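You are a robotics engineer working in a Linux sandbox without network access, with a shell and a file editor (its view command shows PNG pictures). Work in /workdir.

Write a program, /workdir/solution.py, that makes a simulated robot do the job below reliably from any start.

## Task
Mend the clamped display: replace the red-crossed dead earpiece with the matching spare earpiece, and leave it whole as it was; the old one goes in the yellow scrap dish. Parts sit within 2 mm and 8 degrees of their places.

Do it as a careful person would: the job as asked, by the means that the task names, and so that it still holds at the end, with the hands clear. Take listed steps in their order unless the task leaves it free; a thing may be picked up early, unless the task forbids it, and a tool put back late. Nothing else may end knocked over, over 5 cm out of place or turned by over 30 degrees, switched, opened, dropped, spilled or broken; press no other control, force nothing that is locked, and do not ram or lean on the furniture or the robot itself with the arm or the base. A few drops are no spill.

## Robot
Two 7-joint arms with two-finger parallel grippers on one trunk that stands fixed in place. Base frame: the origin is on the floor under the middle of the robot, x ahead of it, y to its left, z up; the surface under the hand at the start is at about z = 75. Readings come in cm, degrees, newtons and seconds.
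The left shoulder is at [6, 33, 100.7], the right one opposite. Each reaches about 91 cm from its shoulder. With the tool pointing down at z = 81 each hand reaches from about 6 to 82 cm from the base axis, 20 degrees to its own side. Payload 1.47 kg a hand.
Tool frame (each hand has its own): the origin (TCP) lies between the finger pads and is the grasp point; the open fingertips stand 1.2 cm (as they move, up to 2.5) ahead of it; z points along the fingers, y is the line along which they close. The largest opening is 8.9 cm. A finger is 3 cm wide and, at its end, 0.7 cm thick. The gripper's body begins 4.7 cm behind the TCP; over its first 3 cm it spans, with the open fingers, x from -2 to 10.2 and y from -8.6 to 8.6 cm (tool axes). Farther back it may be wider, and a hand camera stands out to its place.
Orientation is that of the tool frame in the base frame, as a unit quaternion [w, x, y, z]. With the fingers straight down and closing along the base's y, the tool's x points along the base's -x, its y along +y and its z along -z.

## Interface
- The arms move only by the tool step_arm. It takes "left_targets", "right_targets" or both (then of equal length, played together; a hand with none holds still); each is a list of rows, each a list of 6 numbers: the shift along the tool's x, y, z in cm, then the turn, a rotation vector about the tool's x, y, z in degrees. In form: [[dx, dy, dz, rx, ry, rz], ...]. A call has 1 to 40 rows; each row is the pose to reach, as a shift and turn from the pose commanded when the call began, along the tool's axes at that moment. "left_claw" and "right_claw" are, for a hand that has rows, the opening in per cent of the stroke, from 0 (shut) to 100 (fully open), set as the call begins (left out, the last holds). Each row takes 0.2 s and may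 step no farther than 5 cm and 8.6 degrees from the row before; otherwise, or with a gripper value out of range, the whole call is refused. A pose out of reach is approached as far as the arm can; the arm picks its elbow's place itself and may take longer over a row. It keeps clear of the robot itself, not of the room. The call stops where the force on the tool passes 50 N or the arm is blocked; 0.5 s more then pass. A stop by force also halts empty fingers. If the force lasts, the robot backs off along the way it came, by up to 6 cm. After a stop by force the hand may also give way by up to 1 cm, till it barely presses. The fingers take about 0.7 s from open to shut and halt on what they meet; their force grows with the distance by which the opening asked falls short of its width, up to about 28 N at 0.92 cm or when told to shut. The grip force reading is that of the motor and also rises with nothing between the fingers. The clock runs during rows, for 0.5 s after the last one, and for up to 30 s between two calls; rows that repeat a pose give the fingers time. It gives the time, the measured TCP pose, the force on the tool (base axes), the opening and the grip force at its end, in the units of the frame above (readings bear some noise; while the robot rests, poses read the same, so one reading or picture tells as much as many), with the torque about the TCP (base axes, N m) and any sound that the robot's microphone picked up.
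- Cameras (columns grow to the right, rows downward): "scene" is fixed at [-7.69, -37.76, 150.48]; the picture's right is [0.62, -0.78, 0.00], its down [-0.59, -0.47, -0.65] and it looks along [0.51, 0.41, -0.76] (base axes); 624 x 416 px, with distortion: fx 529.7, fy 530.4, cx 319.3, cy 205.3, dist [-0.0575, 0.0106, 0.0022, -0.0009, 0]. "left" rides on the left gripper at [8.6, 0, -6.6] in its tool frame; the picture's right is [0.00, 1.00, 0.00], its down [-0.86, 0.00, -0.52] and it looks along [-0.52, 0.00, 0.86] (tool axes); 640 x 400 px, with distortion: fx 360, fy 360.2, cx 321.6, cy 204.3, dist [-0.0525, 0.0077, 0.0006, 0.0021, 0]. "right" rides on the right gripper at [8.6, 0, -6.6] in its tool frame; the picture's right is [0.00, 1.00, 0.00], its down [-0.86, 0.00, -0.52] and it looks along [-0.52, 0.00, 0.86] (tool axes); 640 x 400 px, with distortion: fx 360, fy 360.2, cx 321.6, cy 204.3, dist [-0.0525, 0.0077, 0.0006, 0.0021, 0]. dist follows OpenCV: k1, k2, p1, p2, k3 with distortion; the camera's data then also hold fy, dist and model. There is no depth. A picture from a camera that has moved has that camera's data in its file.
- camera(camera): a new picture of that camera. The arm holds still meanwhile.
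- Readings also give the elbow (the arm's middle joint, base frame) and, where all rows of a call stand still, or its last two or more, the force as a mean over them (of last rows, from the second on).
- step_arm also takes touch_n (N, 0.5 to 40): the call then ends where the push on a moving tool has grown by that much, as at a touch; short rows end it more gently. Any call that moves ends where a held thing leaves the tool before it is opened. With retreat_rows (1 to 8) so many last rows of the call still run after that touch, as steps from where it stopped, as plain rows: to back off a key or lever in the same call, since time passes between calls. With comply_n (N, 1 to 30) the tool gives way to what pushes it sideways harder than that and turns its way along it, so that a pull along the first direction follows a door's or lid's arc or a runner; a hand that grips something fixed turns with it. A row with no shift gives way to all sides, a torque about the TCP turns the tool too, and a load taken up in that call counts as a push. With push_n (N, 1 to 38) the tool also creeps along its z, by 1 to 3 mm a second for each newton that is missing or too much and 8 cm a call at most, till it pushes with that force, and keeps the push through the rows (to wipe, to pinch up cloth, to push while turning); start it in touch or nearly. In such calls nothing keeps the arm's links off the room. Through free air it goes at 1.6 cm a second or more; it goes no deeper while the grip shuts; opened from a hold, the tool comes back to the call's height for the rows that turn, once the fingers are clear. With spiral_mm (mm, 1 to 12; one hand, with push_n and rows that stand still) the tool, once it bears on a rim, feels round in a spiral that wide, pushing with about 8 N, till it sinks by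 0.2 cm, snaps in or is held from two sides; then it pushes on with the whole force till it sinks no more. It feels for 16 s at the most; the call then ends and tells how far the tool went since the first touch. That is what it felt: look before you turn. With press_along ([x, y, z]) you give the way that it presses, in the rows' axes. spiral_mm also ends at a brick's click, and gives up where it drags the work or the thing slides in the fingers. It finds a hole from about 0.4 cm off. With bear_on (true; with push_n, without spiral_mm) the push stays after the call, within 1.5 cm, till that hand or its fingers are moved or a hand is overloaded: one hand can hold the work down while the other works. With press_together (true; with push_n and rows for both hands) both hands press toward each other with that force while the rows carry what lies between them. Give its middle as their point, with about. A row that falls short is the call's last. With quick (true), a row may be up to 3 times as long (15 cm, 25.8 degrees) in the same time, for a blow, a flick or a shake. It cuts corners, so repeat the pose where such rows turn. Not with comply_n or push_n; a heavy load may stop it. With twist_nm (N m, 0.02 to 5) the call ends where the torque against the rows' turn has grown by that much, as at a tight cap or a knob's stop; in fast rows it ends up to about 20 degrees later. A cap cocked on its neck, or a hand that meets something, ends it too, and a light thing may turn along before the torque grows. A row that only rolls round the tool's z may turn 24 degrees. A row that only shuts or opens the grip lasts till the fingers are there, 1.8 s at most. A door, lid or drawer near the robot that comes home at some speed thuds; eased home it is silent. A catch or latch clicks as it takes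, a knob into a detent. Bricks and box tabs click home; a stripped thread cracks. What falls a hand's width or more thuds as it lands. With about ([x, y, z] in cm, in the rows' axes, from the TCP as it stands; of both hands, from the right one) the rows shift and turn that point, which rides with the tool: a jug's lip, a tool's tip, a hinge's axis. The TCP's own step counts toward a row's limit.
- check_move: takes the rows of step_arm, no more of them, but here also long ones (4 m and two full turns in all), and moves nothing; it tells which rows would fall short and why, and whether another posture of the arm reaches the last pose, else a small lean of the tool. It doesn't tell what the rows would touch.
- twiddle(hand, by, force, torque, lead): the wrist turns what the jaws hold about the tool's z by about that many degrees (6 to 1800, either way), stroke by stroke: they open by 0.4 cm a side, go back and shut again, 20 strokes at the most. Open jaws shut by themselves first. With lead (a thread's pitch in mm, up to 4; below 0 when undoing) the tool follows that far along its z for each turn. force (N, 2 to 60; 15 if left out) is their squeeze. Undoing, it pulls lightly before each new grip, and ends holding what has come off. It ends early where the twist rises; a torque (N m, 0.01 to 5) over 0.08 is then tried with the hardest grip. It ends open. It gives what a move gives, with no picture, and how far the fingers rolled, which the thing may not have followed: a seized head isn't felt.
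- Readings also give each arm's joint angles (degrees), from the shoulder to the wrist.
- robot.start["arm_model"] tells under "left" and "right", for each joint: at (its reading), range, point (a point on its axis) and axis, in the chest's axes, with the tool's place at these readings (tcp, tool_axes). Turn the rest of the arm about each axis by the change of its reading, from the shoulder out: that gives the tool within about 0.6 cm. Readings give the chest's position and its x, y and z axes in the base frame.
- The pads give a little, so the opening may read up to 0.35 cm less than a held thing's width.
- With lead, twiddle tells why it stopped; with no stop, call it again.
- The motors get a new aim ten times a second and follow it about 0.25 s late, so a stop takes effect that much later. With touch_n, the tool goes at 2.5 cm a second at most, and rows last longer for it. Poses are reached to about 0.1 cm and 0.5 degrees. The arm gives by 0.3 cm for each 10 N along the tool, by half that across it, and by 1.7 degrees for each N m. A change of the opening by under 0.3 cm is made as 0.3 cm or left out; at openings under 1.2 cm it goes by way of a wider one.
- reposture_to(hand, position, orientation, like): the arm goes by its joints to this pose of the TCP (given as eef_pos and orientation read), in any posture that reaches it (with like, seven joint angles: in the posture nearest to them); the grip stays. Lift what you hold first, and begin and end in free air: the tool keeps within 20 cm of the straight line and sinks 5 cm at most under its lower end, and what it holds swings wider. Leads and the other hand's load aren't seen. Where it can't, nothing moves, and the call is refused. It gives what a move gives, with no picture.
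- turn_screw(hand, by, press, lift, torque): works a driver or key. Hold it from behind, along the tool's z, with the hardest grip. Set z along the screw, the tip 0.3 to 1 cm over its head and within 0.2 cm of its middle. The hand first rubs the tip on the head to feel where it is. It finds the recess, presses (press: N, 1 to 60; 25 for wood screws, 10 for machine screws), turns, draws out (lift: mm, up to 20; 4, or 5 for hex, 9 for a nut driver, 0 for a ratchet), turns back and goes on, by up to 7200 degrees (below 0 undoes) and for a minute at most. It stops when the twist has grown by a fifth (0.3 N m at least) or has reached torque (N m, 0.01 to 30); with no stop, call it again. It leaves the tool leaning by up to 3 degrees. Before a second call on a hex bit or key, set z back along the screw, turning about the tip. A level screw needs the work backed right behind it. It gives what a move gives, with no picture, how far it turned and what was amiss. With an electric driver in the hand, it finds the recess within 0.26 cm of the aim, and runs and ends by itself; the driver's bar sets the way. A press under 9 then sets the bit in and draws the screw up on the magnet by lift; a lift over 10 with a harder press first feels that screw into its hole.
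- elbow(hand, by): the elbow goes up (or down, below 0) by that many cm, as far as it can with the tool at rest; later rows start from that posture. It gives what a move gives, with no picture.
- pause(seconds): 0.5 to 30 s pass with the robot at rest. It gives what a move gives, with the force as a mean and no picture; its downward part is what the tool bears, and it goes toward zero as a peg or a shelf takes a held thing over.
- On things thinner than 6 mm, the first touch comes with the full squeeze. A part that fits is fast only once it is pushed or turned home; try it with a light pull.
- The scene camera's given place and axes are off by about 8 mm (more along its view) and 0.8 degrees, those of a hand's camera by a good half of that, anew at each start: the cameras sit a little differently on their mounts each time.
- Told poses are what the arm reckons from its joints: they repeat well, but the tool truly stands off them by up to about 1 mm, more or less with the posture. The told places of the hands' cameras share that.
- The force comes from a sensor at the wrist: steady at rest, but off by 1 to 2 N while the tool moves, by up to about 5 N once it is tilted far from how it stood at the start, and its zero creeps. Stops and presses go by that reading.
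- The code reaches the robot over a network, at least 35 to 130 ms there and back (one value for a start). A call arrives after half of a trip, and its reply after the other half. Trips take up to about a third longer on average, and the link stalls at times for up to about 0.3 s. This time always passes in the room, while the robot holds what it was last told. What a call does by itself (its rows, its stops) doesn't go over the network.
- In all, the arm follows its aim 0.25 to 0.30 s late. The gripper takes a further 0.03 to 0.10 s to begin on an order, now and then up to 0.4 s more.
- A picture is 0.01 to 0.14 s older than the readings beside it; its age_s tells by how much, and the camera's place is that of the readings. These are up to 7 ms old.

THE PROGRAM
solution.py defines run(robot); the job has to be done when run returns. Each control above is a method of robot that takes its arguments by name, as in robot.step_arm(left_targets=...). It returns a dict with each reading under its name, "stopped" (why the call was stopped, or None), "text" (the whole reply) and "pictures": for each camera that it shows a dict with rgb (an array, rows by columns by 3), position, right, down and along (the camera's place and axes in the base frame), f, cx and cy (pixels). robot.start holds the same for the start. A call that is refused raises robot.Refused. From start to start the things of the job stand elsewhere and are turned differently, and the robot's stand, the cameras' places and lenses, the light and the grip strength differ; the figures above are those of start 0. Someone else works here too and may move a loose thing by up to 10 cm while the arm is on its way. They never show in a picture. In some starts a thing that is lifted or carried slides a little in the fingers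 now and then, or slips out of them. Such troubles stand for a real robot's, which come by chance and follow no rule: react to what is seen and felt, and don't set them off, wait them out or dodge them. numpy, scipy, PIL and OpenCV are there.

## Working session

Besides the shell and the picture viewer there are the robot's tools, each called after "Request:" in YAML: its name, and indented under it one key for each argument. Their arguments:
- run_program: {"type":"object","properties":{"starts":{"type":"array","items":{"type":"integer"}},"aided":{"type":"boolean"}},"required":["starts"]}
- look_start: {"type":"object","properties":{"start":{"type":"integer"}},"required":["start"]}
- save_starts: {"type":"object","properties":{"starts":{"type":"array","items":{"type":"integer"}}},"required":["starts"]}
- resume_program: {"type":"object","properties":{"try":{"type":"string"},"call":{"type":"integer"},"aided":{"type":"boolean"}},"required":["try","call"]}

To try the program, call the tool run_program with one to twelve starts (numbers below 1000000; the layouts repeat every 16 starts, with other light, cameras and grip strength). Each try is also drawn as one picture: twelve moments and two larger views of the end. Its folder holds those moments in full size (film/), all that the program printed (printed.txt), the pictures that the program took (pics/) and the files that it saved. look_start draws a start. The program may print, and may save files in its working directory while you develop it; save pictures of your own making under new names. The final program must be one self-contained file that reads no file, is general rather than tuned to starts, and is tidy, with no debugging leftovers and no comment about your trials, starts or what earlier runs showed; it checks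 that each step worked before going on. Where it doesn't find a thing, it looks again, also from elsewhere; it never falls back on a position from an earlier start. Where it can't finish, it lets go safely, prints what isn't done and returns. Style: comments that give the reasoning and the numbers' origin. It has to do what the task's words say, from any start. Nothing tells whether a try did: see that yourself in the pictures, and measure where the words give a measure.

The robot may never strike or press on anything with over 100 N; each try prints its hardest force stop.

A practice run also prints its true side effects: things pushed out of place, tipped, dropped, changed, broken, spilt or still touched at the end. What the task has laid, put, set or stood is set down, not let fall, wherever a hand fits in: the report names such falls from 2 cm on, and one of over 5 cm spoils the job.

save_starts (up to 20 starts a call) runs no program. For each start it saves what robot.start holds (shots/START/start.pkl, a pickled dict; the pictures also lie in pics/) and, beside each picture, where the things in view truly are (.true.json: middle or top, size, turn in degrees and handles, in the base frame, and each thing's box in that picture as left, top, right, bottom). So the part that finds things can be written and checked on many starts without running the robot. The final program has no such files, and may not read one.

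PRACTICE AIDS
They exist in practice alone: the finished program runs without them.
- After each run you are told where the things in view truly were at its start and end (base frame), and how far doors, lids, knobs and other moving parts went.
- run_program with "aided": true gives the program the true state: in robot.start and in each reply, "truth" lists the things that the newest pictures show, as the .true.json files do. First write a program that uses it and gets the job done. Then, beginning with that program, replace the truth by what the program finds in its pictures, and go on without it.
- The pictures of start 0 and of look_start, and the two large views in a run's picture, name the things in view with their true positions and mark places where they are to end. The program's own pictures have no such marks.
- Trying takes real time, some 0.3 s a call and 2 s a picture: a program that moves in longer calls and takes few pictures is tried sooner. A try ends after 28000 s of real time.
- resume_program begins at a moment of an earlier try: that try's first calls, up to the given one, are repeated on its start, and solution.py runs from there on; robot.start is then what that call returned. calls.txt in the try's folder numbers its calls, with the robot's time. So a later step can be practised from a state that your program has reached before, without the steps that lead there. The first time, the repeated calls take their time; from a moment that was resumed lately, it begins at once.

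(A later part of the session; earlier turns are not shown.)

View /workdir/tmp/sc0.png

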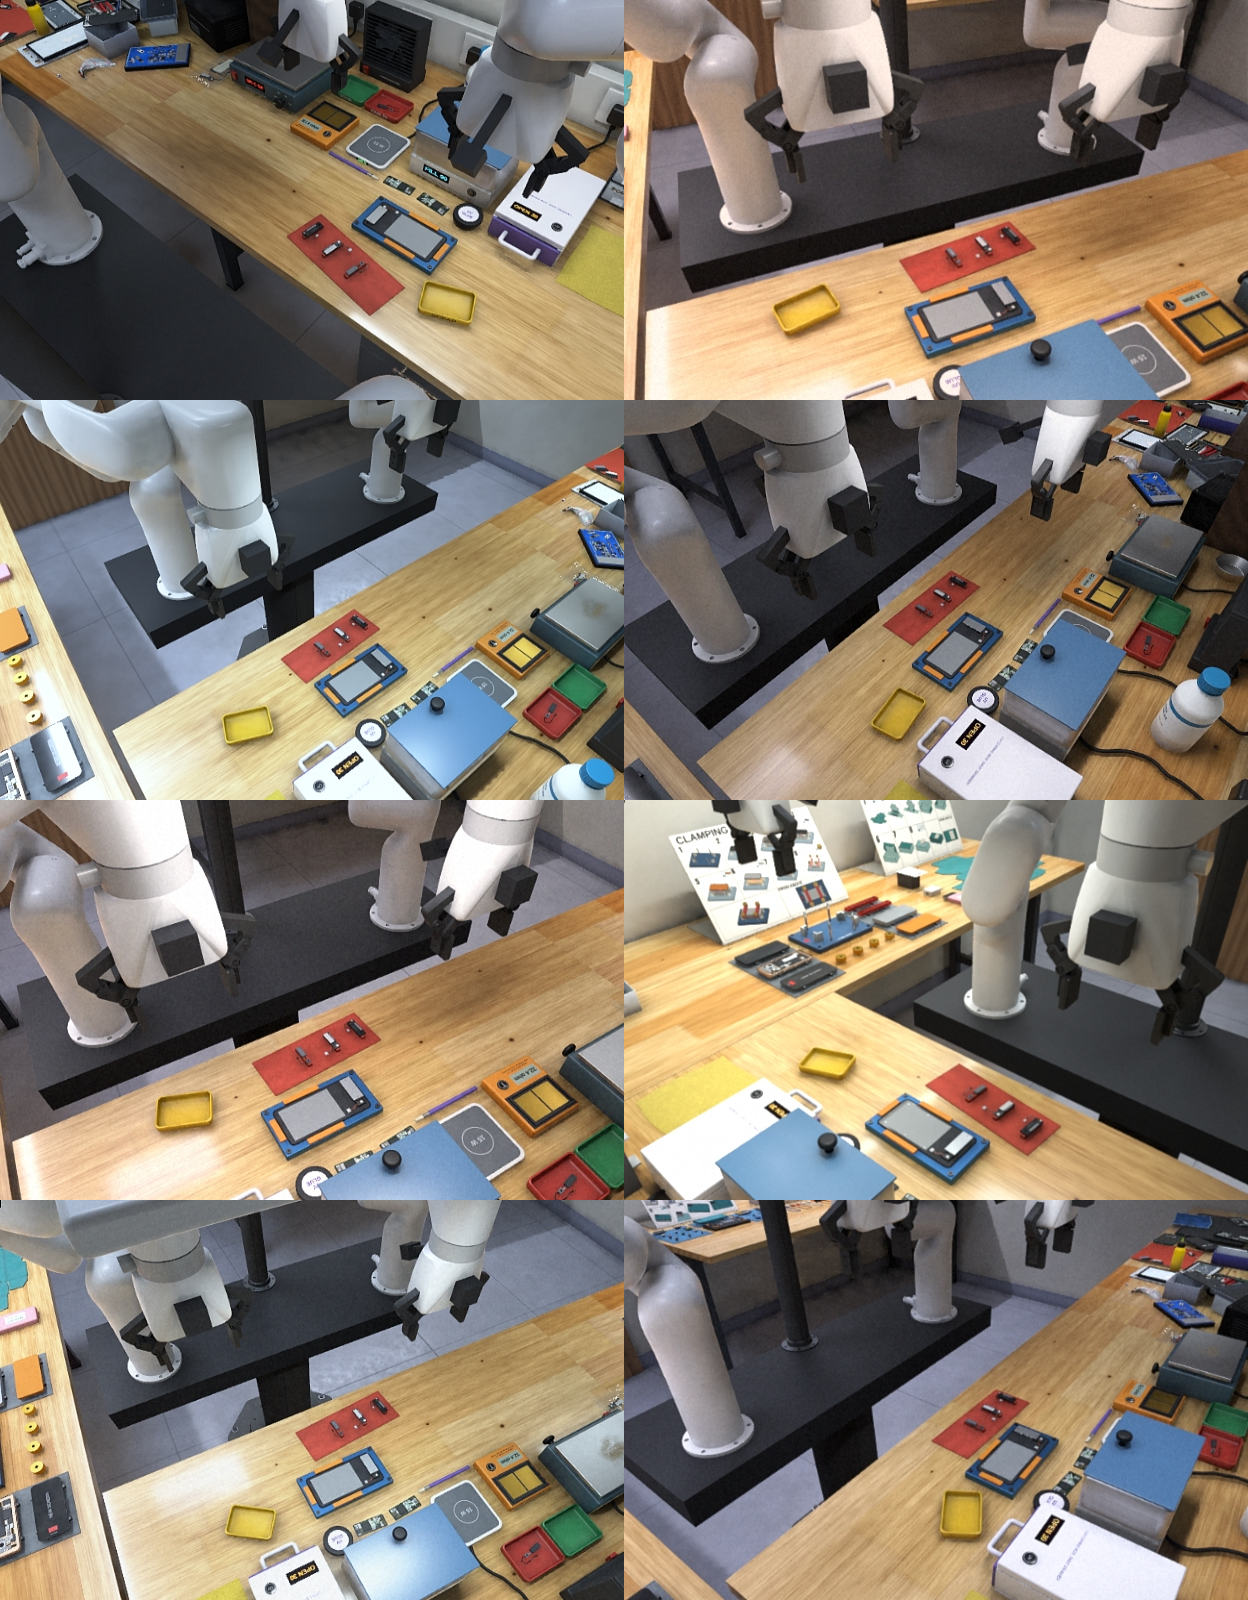

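View /workdir/tmp/ri0.png

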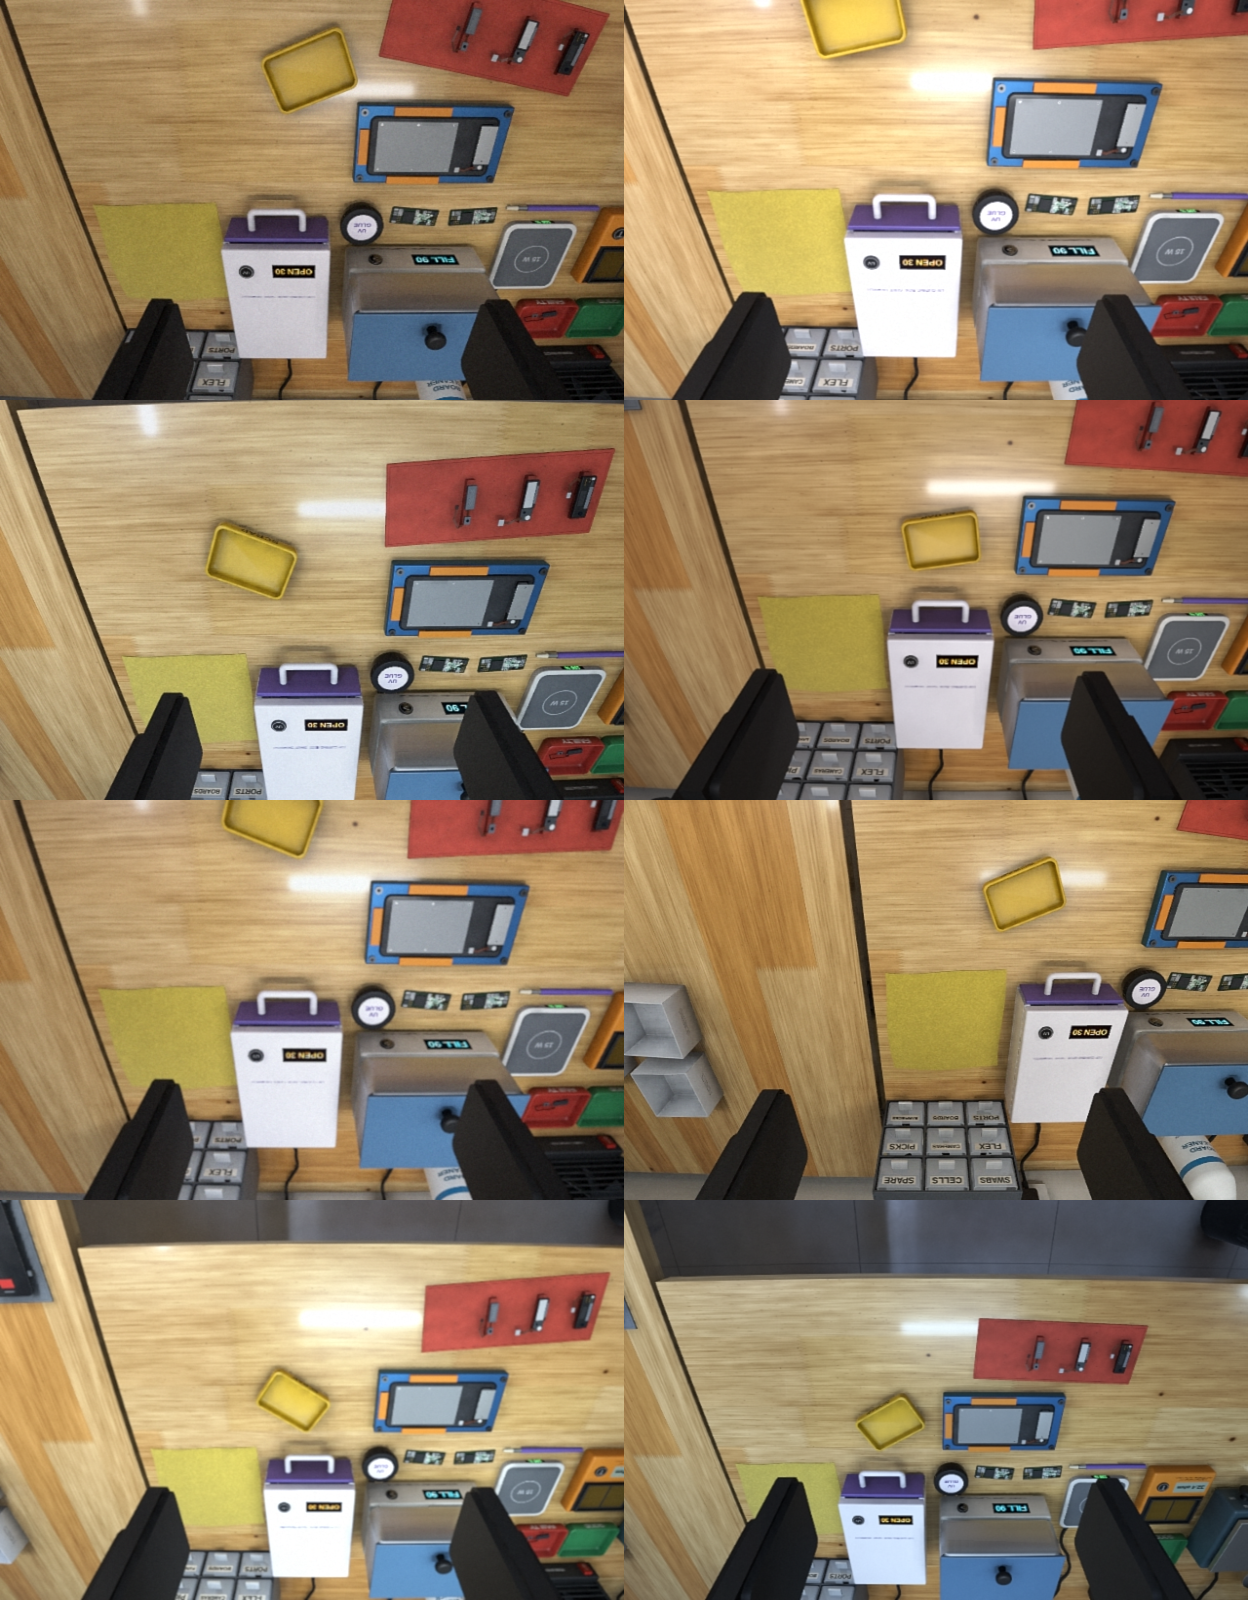

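```bash
cd /workdir; cat > tmp/lib.py <<'E'
import numpy as np, cv2, pickle
from scipy.spatial.transform import Rotation as Rot
DOWN=np.diag([-1.,1.,-1.])
def Rz(a): return Rot.from_euler('z',a,degrees=True).as_matrix()
def Ry(a): return Rot.from_euler('y',a,degrees=True).as_matrix()
def Rx(a): return Rot.from_euler('x',a,degrees=True).as_matrix()
def q2R(q): return Rot.from_quat([q[1],q[2],q[3],q[0]]).as_matrix()
class Arm:
    def __init__(s,robot,hand):
        s.robot=robot;s.hand=hand;s.r=robot.start
        s.p=np.array(s.r[hand+'_eef_pos'],float);s.R=q2R(s.r[hand+'_orientation'])
    def meas(s): return np.array(s.r[s.hand+'_eef_pos'],float),q2R(s.r[s.hand+'_orientation'])
    def go(s,p,R=None,step=3.0,claw=None,hold=0,**kw):
        p=np.array(p,float);R=s.R if R is None else R
        d=s.R.T@(p-s.p);rv=Rot.from_matrix(s.R.T@R).as_rotvec(degrees=True)
        n=int(max(1,np.ceil(np.linalg.norm(d)/step),np.ceil(np.linalg.norm(rv)/8)))
        rows=[[float(v) for v in np.r_[d,rv]*(i+1)/n] for i in range(n)]
        rows+=[rows[-1]]*hold
        a={s.hand+'_targets':rows}
        if claw is not None:a[s.hand+'_claw']=claw
        s.r=s.robot.step_arm(**a,**kw)
        if s.r['stopped']: s.p,s.R=s.meas()
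        else: s.p,s.R=p,R
        print(s.hand,'go',np.round(p,2),'->',s.r[s.hand+'_eef_pos'],s.r[s.hand+'_orientation'],'F',s.r[s.hand+'_force'],'w',s.r[s.hand+'_grip_width'],s.r[s.hand+'_grip_force'],s.r['stopped'],list(s.r.get('pictures',{})))
        return s.r
    def pic(s,name=None,cam=None):
        cam=cam or s.hand
        r=s.robot.camera(camera=cam)
        P=r['pictures'][cam]
        P['tcp'],P['R']=s.meas()
        if name: pickle.dump(dict(P,truth=r.get('truth')),open(name+'.pkl','wb'))
        return P
E
cat tmp/lib.py > solution.py; cat >> solution.py <<'E'
def run(robot):
    T={t['name']:t for t in robot.start['truth']['things'] if 'centre' in t} if isinstance(robot.start['truth'],dict) else {t['name']:t for t in robot.start['truth'] if 'centre' in t}
    b=np.array(T['earpiece bracket']['centre']); m=np.array(T['matching spare earpiece']['centre'])
    L=Arm(robot,'left');A=Arm(robot,'right')
    L.go([40,30,105])
    print(L.r['text'])
    A.go(b+[0,0,14],DOWN);A.pic('b0')
    A.go(b+[0,0,4],DOWN);A.pic('b1')
    for k,(R,h) in enumerate([(Ry(31)@DOWN,5),(Rz(-90)@DOWN,4),(Rz(90)@DOWN,4),(Rz(90)@Ry(-20)@DOWN,4),(Ry(-25)@DOWN,4)]):
        off=np.array([0,0,h]) if k else np.array([4,0,5.5])
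        A.go(b+off,R);A.pic('b%d'%(k+2))
    A.go(m+[0,0,8],DOWN)
    for k,(R,h) in enumerate([(DOWN,3.5),(Ry(31)@DOWN,5),(Rz(-90)@DOWN,4),(Rz(90)@DOWN,4),(Rz(90)@Ry(-20)@DOWN,4),(Ry(-25)@DOWN,4)]):
        off=np.array([0,0,h]) if k!=1 else np.array([4,0,5.5])
        A.go(m+off,R);A.pic('m%d'%(k))
    print(A.r['text'])
E
```

```text
(no output)
```

Request:
run_program:
  starts: [0]
  aided: true

```text
start 0: the program ran to its end; ended at 38 s after 28 calls; force stops 0; side effects: none; picture: runs/002_start0/film.png
truly, at the start (base frame, cm): matching spare earpiece middle [33.3, -7.1, 76.2], turned -100.0 degrees; earpiece bracket middle [43.2, -8.0, 77.1], turned -90.0 degrees; red-crossed dead earpiece middle [44.4, -9.0, 76.9], turned -90.0 degrees; yellow scrap dish top [36.3, -26.7, 75.4], turned -69.0 degrees; test button middle [54.5, 12.5, 77.3], slid to -0.0 (shut 0.0, open 0.2); glue brush middle [52.0, 3.8, 75.4], turned -90.0 degrees; speaker tester middle [57.5, 15.5, 76.3], turned -90.0 degrees; broad spare earpiece middle [34.1, -1.5, 76.2], turned -100.0 degrees; charging pad middle [59.5, 3.2, 75.5], turned -90.0 degrees; logic board middle [53.5, -6.0, 75.1], turned -86.0 degrees; yellow scrap dish middle [36.3, -26.7, 75.8], turned -69.0 degrees; heat dial middle [55.3, 26.4, 77.9], turned to 0.0 degrees (shut 0.0, open 180.0); cleaner lid middle [63.3, -13.5, 86.7], turned to -0.0 degrees (shut 0.0, open 105.0); curing button middle [57.0, -34.0, 81.3], slid to -0.0 (shut 0.0, open 0.2); red spares mat middle [32.8, -8.9, 75.5], turned -100.0 degrees; glue pot lid middle [53.8, -20.3, 76.6], turned -90.0 degrees
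truly, at the end (base frame, cm): matching spare earpiece middle [33.3, -7.1, 76.2], turned -100.0 degrees; selfie camera middle [42.4, -8.0, 77.0], turned -90.0 degrees; earpiece bracket middle [43.2, -8.0, 77.1], turned -90.0 degrees; red-crossed dead earpiece middle [44.4, -9.0, 76.9], turned -90.0 degrees; yellow scrap dish top [36.3, -26.7, 75.4], turned -69.0 degrees; red spares mat middle [32.8, -8.9, 75.5], turned -100.0 degrees; broad spare earpiece middle [34.1, -1.5, 76.2], turned -100.0 degrees; narrow spare earpiece middle [32.4, -12.1, 76.2], turned -100.0 degrees; logic board middle [53.5, -6.0, 75.1], turned -86.0 degrees; glue brush middle [52.0, 3.8, 75.4], turned -90.0 degrees; yellow scrap dish middle [36.3, -26.7, 75.8], turned -69.0 degrees; logic board middle [53.5, -13.5, 75.1], turned -95.0 degrees; glue pot lid middle [53.8, -20.3, 76.6], turned -90.0 degrees; ultraviolet glue pot middle [53.8, -20.3, 75.9], turned -90.0 degrees; cleaner start button middle [57.6, -18.5, 78.3], slid to -0.0 (shut 0.0, open 0.2); charging pad middle [59.5, 3.2, 75.5], turned -90.0 degrees
truly, parts that move: test button slides from 0 (shut) to 2 (open) mm: -0 at the start, -0 to -0 on the way, -0 at the end; heat dial turns from 0 (shut) to 180 (open) degrees: 0 at the start, 0 to 0 on the way, 0 at the end; cleaner lid turns from 0 (shut) to 105 (open) degrees: -0 at the start, -0 to -0 on the way, -0 at the end; curing button slides from 0 (shut) to 2 (open) mm: -0 at the start, -0 to -0 on the way, -0 at the end; heating plate switch turns from -9 (shut) to 9 (open) degrees: -9 at the start, -9 to -9 on the way, -9 at the end; cleaner start button slides from 0 (shut) to 2 (open) mm: -0 at the start, -0 to -0 on the way, -0 at the end
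]
chest axes: [[1.0, 0.0001, 0.0], [-0.0001, 1.0, 0.0], [0.0, 0.0, 1.0]]
right go [43.2 -8.  91.1] -> [43.26, -8.0, 91.17] [-0.001, 0.0, 1.0, -0.003] F [0.1, 0.0, 0.0] w 8.89 0.0 None []
right go [43.2 -8.  81.1] -> [43.23, -8.06, 81.1] [-0.002, 0.0, 1.0, -0.002] F [0.1, -0.3, 0.1] w 8.89 0.1 None []
right go [47.2 -8.  82.6] -> [47.22, -7.93, 82.62] [-0.265, 0.001, 0.964, 0.001] F [0.0, 0.3, 0.2] w 8.89 0.0 None []
right go [43.2 -8.  81.1] -> [43.23, -8.01, 81.11] [-0.001, 0.708, 0.706, -0.001] F [-0.2, 0.0, 0.0] w 8.89 0.1 None []
right go [43.2 -8.  81.1] -> [43.25, -8.0, 81.13] [0.002, -0.64, 0.768, -0.002] F [-0.1, 0.2, 0.3] w 8.89 0.0 None []
right go [43.2 -8.  81.1] -> [43.21, -8.16, 81.0] [0.02, -0.633, 0.774, 0.02] F [0.0, 0.0, 0.1] w 8.89 0.0 None []
right go [43.2 -8.  81.1] -> [43.21, -8.19, 80.99] [0.197, 0.064, 0.965, -0.162] F [0.2, 0.3, 0.2] w 8.89 0.0 None []
right go [33.3 -7.1 84.2] -> [33.83, -4.42, 83.74] [-0.014, 0.098, 0.985, -0.145] F [-0.1, 0.0, 0.0] w 8.89 0.1 None []
right go [33.3 -7.1 79.7] -> [33.47, -5.76, 79.37] [-0.014, 0.098, 0.984, -0.145] F [0.0, 0.3, 0.1] w 8.89 0.0 None []
right go [37.3 -7.1 81.7] -> [37.6, -5.97, 81.29] [-0.278, 0.133, 0.944, -0.114] F [-0.3, 0.0, -0.4] w 8.89 0.1 None []
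right go [33.3 -7.1 80.2] -> [33.64, -5.67, 79.87] [0.094, 0.766, 0.625, -0.113] F [0.2, -0.5, 0.2] w 8.89 0.0 None []
right go [33.3 -7.1 80.2] -> [33.57, -5.58, 79.88] [-0.115, -0.628, 0.764, -0.093] F [-0.1, 0.1, -0.1] w 8.89 0.1 None []
right go [33.3 -7.1 80.2] -> [33.65, -5.62, 79.85] [0.022, -0.634, 0.773, 0.016] F [0.1, 0.1, 0.1] w 8.89 0.1 None []
right go [33.3 -7.1 80.2] -> [33.59, -5.62, 79.94] [0.198, 0.064, 0.965, -0.162] F [-0.1, -0.2, 0.0] w 8.89 0.0 None []
time_s: 38.3
left_eef_pos: [39.98, 29.98, 105.0]
left_orientation: [0.0, 0.0, 1.0, 0.0]
left_force: [-0.2, -0.2, 0.0]
left_ft_torque: [0.03, -0.03, 0.0]
left_grip_width: 8.89
left_grip_force: 0.0
left_joint angles: [17.5, -27.5, -9.9, 128.9, -4.7, 78.2, -170.4]
left_elbow: [-2.2, 36.49, 129.1]
right_eef_pos: [33.59, -5.62, 79.94]
right_orientation: [0.198, 0.064, 0.965, -0.162]
right_force: [-0.1, -0.2, 0.0]
right_ft_torque: [0.04, -0.02, 0.0]
right_grip_width: 8.89
right_grip_force: 0.0
right_joint angles: [-19.4, 84.8, 95.2, 135.3, -94.0, 117.5, -59.0]
right_elbow: [35.2, -37.79, 103.79]
right joints allow a turn about the tool's z of: [240.0, -110.0]
chest position: [-0.01, -0.01, 100.7]
chest axes: [[1.0, 0.0001, 0.0], [-0.0001, 1.0, 0.0], [0.0, 0.0, 1.0]]
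```

```bash
cd /workdir; ls runs/002_start0 runs/002_start0/*/; cat runs/002_start0/calls.txt | head -40; head -30 runs/002_start0/printed.txt
```

```text
runs/002_start0:
b0.pkl
b1.pkl
b2.pkl
b3.pkl
b4.pkl
b5.pkl
b6.pkl
calls.txt
film
film.png
m0.pkl
m1.pkl
m2.pkl
m3.pkl
m4.pkl
m5.pkl
pics
printed.txt
solution.py

runs/002_start0/film/:
00_0s.png
01_6s.png
02_6s.png
03_17s.png
04_17s.png
05_22s.png
06_22s.png
07_28s.png
08_28s.png
09_34s.png
10_34s.png
11_38s.png

runs/002_start0/pics/:
000_left.json
000_left.png
000_right.json
000_right.png
000_scene.json
000_scene.png
003_right.json
003_right.png
006_right.json
006_right.png
008_right.json
008_right.png
010_right.json
010_right.png
013_right.json
013_right.png
015_right.json
015_right.png
017_right.json
017_right.png
021_right.json
021_right.png
023_right.json
023_right.png
026_right.json
026_right.png
029_right.json
029_right.png
031_right.json
031_right.png
033_right.json
033_right.png
1 2.4 s step_arm
2 4.8 s step_arm
3 4.9 s camera
4 6.3 s step_arm
5 6.4 s camera
6 7.9 s step_arm
7 8.0 s camera
8 11.2 s step_arm
9 11.3 s camera
10 16.8 s step_arm
11 16.9 s camera
12 17.8 s step_arm
13 17.9 s camera
14 20.9 s step_arm
15 21.0 s camera
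16 22.4 s step_arm
17 23.5 s step_arm
18 23.6 s camera
19 25.0 s step_arm
20 25.1 s camera
21 28.2 s step_arm
22 28.3 s camera
23 33.5 s step_arm
24 33.7 s camera
25 35.0 s step_arm
26 35.2 s camera
27 38.3 s step_arm
28 38.4 s camera
left go [ 40.  30. 105.] -> [39.98, 30.05, 105.04] [0.0, 0.0, 1.0, -0.001] F [-0.2, -0.1, 0.3] w 8.89 0.1 None []
time_s: 2.4
left_eef_pos: [39.98, 30.05, 105.04]
left_orientation: [0.0, 0.0, 1.0, -0.001]
left_force: [-0.2, -0.1, 0.3]
left_ft_torque: [0.01, -0.04, 0.0]
left_grip_width: 8.89
left_grip_force: 0.1
left_joint angles: [17.5, -27.5, -9.9, 128.9, -4.6, 78.2, -170.5]
left_elbow: [-2.3, 36.52, 129.1]
right_eef_pos: [38.31, -25.89, 105.89]
right_orientation: [0.0, 0.0, 1.0, -0.002]
right_force: [0.2, 0.0, -0.1]
right_ft_torque: [0.0, 0.03, 0.0]
right_grip_width: 8.89
right_grip_force: 0.0
right_joint angles: [73.1, -43.7, -41.7, 127.1, -27.6, 88.7, -139.0]
right_elbow: [4.3, -50.72, 124.59]
left joints allow a turn about the tool's z of: [80.0, -360.0]
chest position: [-0.01, -0.01, 100.7]
chest axes: [[1.0, 0.0001, 0.0], [-0.0001, 1.0, 0.0], [0.0, 0.0, 1.0]]
right go [43.2 -8.  91.1] -> [43.26, -8.0, 91.17] [-0.001, 0.0, 1.0, -0.003] F [0.1, 0.0, 0.0] w 8.89 0.0 None []
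right go [43.2 -8.  81.1] -> [43.23, -8.06, 81.1] [-0.002, 0.0, 1.0, -0.002] F [0.1, -0.3, 0.1] w 8.89 0.1 None []
right go [47.2 -8.  82.6] -> [47.22, -7.93, 82.62] [-0.265, 0.001, 0.964, 0.001] F [0.0, 0.3, 0.2] w 8.89 0.0 None []
right go [43.2 -8.  81.1] -> [43.23, -8.01, 81.11] [-0.001, 0.708, 0.706, -0.001] F [-0.2, 0.0, 0.0] w 8.89 0.1 None []
right go [43.2 -8.  81.1] -> [43.25, -8.0, 81.13] [0.002, -0.64, 0.768, -0.002] F [-0.1, 0.2, 0.3] w 8.89 0.0 None []
right go [43.2 -8.  81.1] -> [43.21, -8.16, 81.0] [0.02, -0.633, 0.774, 0.02] F [0.0, 0.0, 0.1] w 8.89 0.0 None []
right go [43.2 -8.  81.1] -> [43.21, -8.19, 80.99] [0.197, 0.064, 0.965, -0.162] F [0.2, 0.3, 0.2] w 8.89 0.0 None []
right go [33.3 -7.1 84.2] -> [33.83, -4.42, 83.74] [-0.014, 0.098, 0.985, -0.145] F [-0.1, 0.0, 0.0] w 8.89 0.1 None []
right go [33.3 -7.1 79.7] -> [33.47, -5.76, 79.37] [-0.014, 0.098, 0.984, -0.145] F [0.0, 0.3, 0.1] w 8.89 0.0 None []
```

View /workdir/runs/002_start0/film.png

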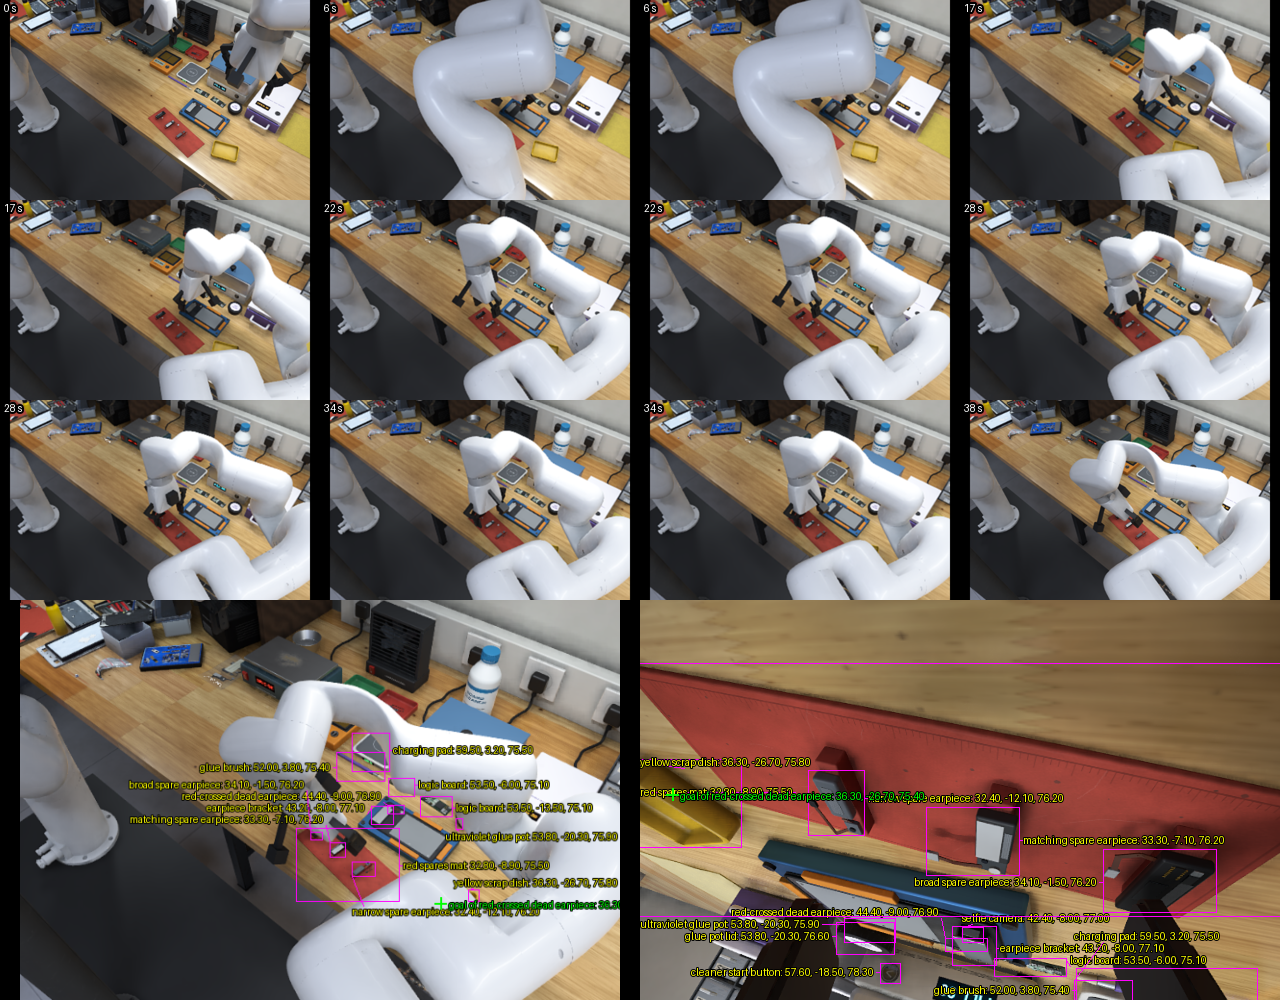

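```bash
cd /workdir; cat > tmp/mont.py <<'E'
import sys,pickle,cv2,numpy as np
# usage: mont.py out cols files...
out=sys.argv[1];cols=int(sys.argv[2]);I=[]
for f in sys.argv[3:]:
    im=pickle.load(open(f,'rb'))['rgb'][:,:,::-1].copy() if f.endswith('pkl') else cv2.imread(f)
    im=cv2.resize(im,(640,400)) if im.shape[:2]!=(400,640) else im
    cv2.putText(im,f.split('/')[-1],(5,15),0,0.5,(0,255,0),1);I.append(im)
while len(I)%cols:I.append(I[0]*0)
cv2.imwrite(out,np.vstack([np.hstack(I[i:i+cols]) for i in range(0,len(I),cols)]))
E
python3 tmp/mont.py tmp/a.png 2 runs/002_start0/b[1-6].pkl;python3 tmp/mont.py tmp/b.png 2 runs/002_start0/m[0-5].pkl
```

```text
(no output)
```

View /workdir/tmp/a.png

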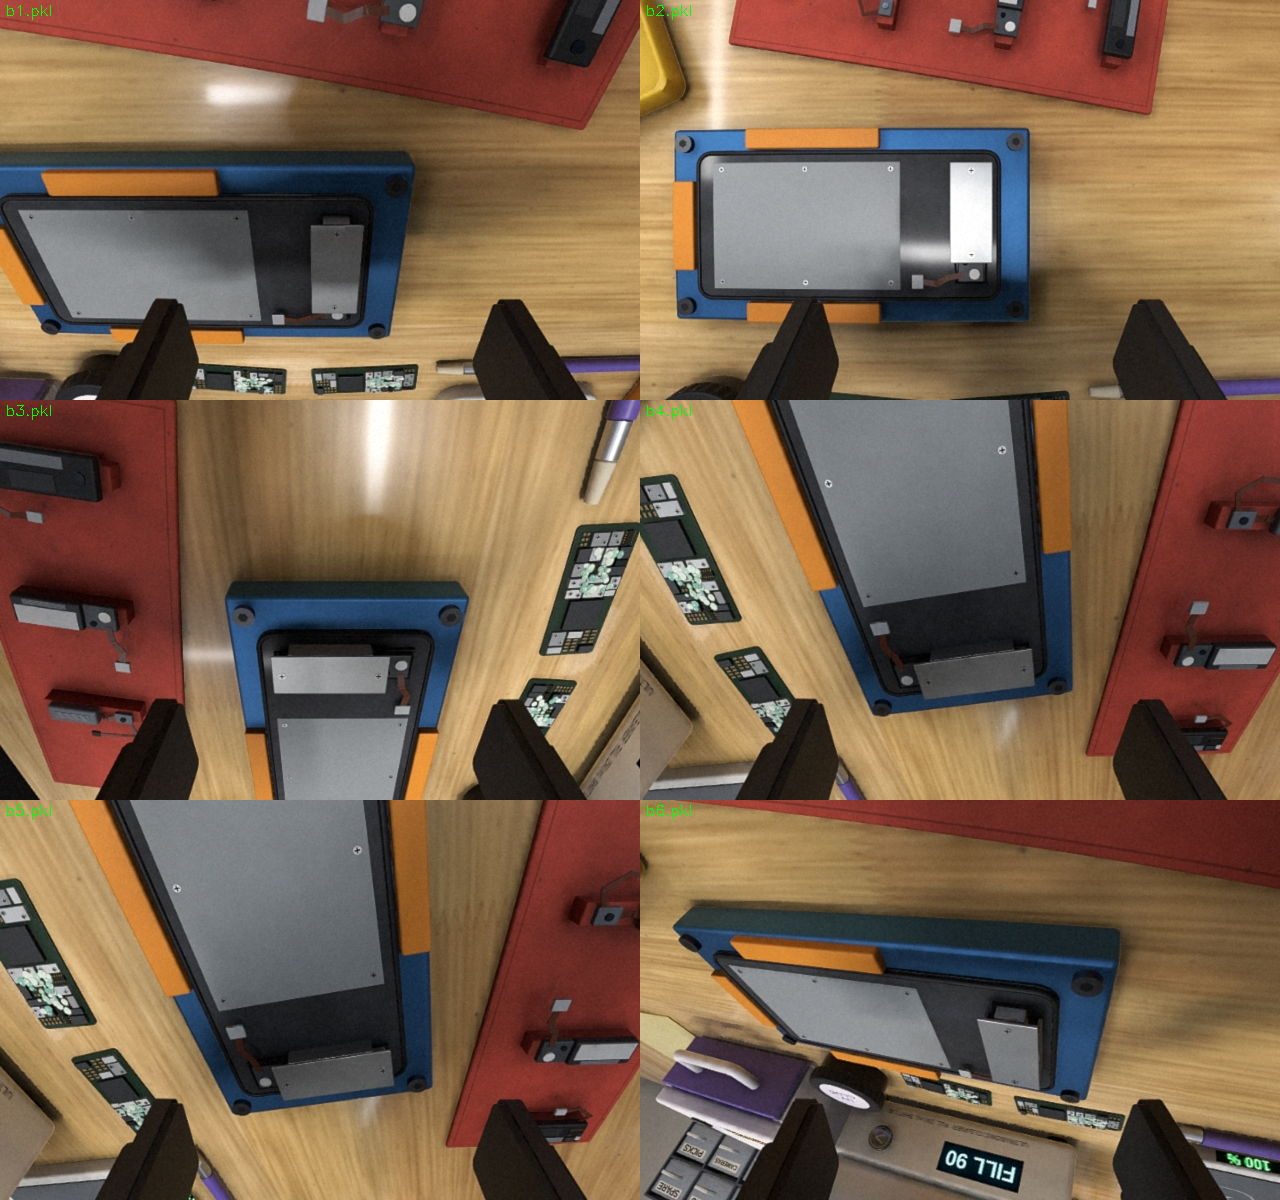

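View /workdir/tmp/b.png

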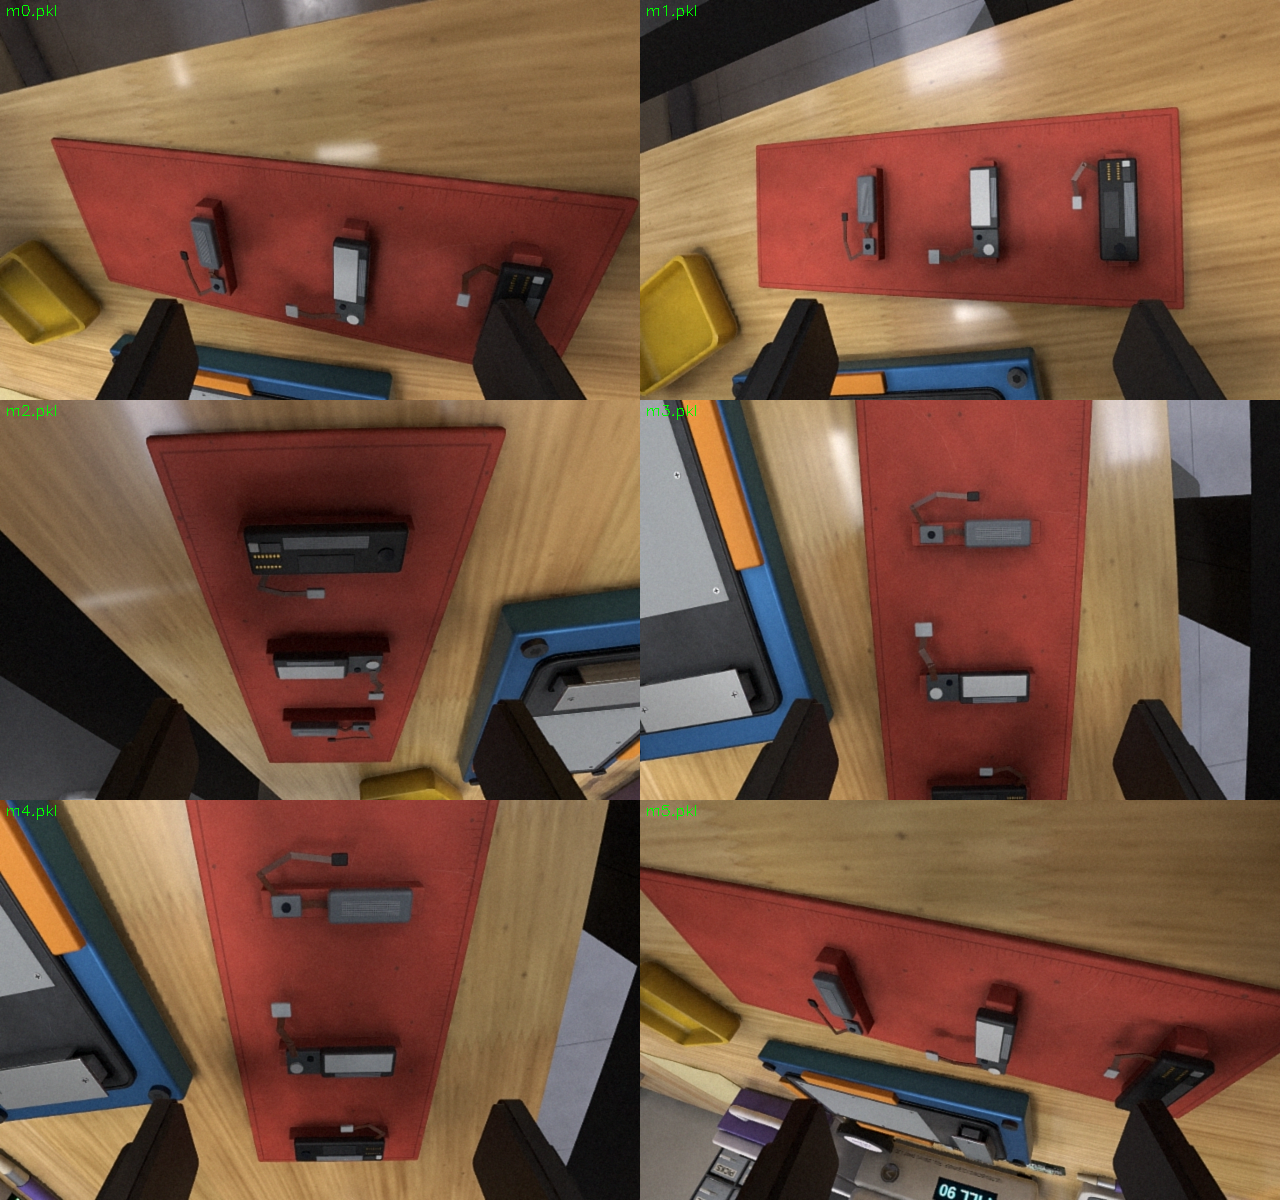

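```bash
cd /workdir; cat > tmp/crop.py <<'E'
import sys,pickle,cv2,numpy as np
# usage: crop.py out cols w h scale file:cx:cy ...
out=sys.argv[1];cols,w,h,sc=map(int,sys.argv[2:6]);I=[]
for a in sys.argv[6:]:
    f,cx,cy=a.split(':');cx=int(cx);cy=int(cy)
    im=pickle.load(open(f,'rb'))['rgb'][:,:,::-1].copy() if f.endswith('pkl') else cv2.imread(f)
    im=cv2.getRectSubPix(im,(w,h),(cx,cy));im=(255*(im/255.)**0.65).astype(np.uint8)
    im=cv2.resize(im,None,fx=sc,fy=sc,interpolation=cv2.INTER_CUBIC)
    cv2.putText(im,f.split('/')[-1],(5,15),0,0.5,(0,255,0),1);I.append(im)
while len(I)%cols:I.append(I[0]*0)
cv2.imwrite(out,np.vstack([np.hstack(I[i:i+cols]) for i in range(0,len(I),cols)]))
E
R=runs/002_start0; python3 tmp/crop.py tmp/a.png 2 180 140 4 $R/b1.pkl:330:270 $R/b2.pkl:320:225 $R/b3.pkl:345:270 $R/b4.pkl:315:260 $R/b6.pkl:370:245 $R/m4.pkl:335:245; python3 -c "
import pickle
for n in ['b2','b3','m5']:
  for t in pickle.load(open('$R/'+n+'.pkl','rb'))['truth']:
    if any(k in t['name'] for k in ['earp','selfie']):print(n,t)
"
```

```text
b2 {'name': 'matching spare earpiece', 'centre': [33.3, -7.1, 76.2], 'size': [3.2, 4.1, 0.5], 'yaw': -100.0, 'tilt': 0, 'foot_top_z': [76.0, 76.5]}
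b2 {'name': 'earpiece bracket', 'centre': [43.2, -8.0, 77.1], 'size': [1.8, 4.2, 0.7], 'yaw': -90.0, 'tilt': 0, 'foot_top_z': [76.7, 77.5]}
b2 {'name': 'red-crossed dead earpiece', 'centre': [44.4, -9.0, 76.9], 'size': [3.2, 4.1, 0.5], 'yaw': -90.0, 'tilt': 0, 'foot_top_z': [76.7, 77.2]}
b2 {'name': 'broad spare earpiece', 'centre': [34.1, -1.5, 76.2], 'size': [2.4, 3.9, 0.4], 'yaw': -100.0, 'tilt': 0, 'foot_top_z': [76.0, 76.4]}
b2 {'name': 'narrow spare earpiece', 'centre': [32.4, -12.1, 76.2], 'size': [1.8, 4.0, 0.4], 'yaw': -100.0, 'tilt': 0, 'foot_top_z': [76.0, 76.4]}
b3 {'name': 'matching spare earpiece', 'centre': [33.3, -7.1, 76.2], 'size': [3.2, 4.1, 0.5], 'yaw': -100.0, 'tilt': 0, 'foot_top_z': [76.0, 76.5]}
b3 {'name': 'earpiece bracket', 'centre': [43.2, -8.0, 77.1], 'size': [1.8, 4.2, 0.7], 'yaw': -90.0, 'tilt': 0, 'foot_top_z': [76.7, 77.5]}
b3 {'name': 'red-crossed dead earpiece', 'centre': [44.4, -9.0, 76.9], 'size': [3.2, 4.1, 0.5], 'yaw': -90.0, 'tilt': 0, 'foot_top_z': [76.7, 77.2]}
b3 {'name': 'broad spare earpiece', 'centre': [34.1, -1.5, 76.2], 'size': [2.4, 3.9, 0.4], 'yaw': -100.0, 'tilt': 0, 'foot_top_z': [76.0, 76.4]}
b3 {'name': 'narrow spare earpiece', 'centre': [32.4, -12.1, 76.2], 'size': [1.8, 4.0, 0.4], 'yaw': -100.0, 'tilt': 0, 'foot_top_z': [76.0, 76.4]}
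m5 {'name': 'matching spare earpiece', 'centre': [33.3, -7.1, 76.2], 'size': [3.2, 4.1, 0.5], 'yaw': -100.0, 'tilt': 0, 'foot_top_z': [76.0, 76.5]}
m5 {'name': 'selfie camera', 'centre': [42.4, -8.0, 77.0], 'size': [0.9, 2.4, 0.6], 'yaw': -90.0, 'tilt': 0, 'foot_top_z': [76.7, 77.3]}
m5 {'name': 'earpiece bracket', 'centre': [43.2, -8.0, 77.1], 'size': [1.8, 4.2, 0.7], 'yaw': -90.0, 'tilt': 0, 'foot_top_z': [76.7, 77.5]}
m5 {'name': 'red-crossed dead earpiece', 'centre': [44.4, -9.0, 76.9], 'size': [3.2, 4.1, 0.5], 'yaw': -90.0, 'tilt': 0, 'foot_top_z': [76.7, 77.2]}
m5 {'name': 'broad spare earpiece', 'centre': [34.1, -1.5, 76.2], 'size': [2.4, 3.9, 0.4], 'yaw': -100.0, 'tilt': 0, 'foot_top_z': [76.0, 76.4]}
m5 {'name': 'narrow spare earpiece', 'centre': [32.4, -12.1, 76.2], 'size': [1.8, 4.0, 0.4], 'yaw': -100.0, 'tilt': 0, 'foot_top_z': [76.0, 76.4]}
```

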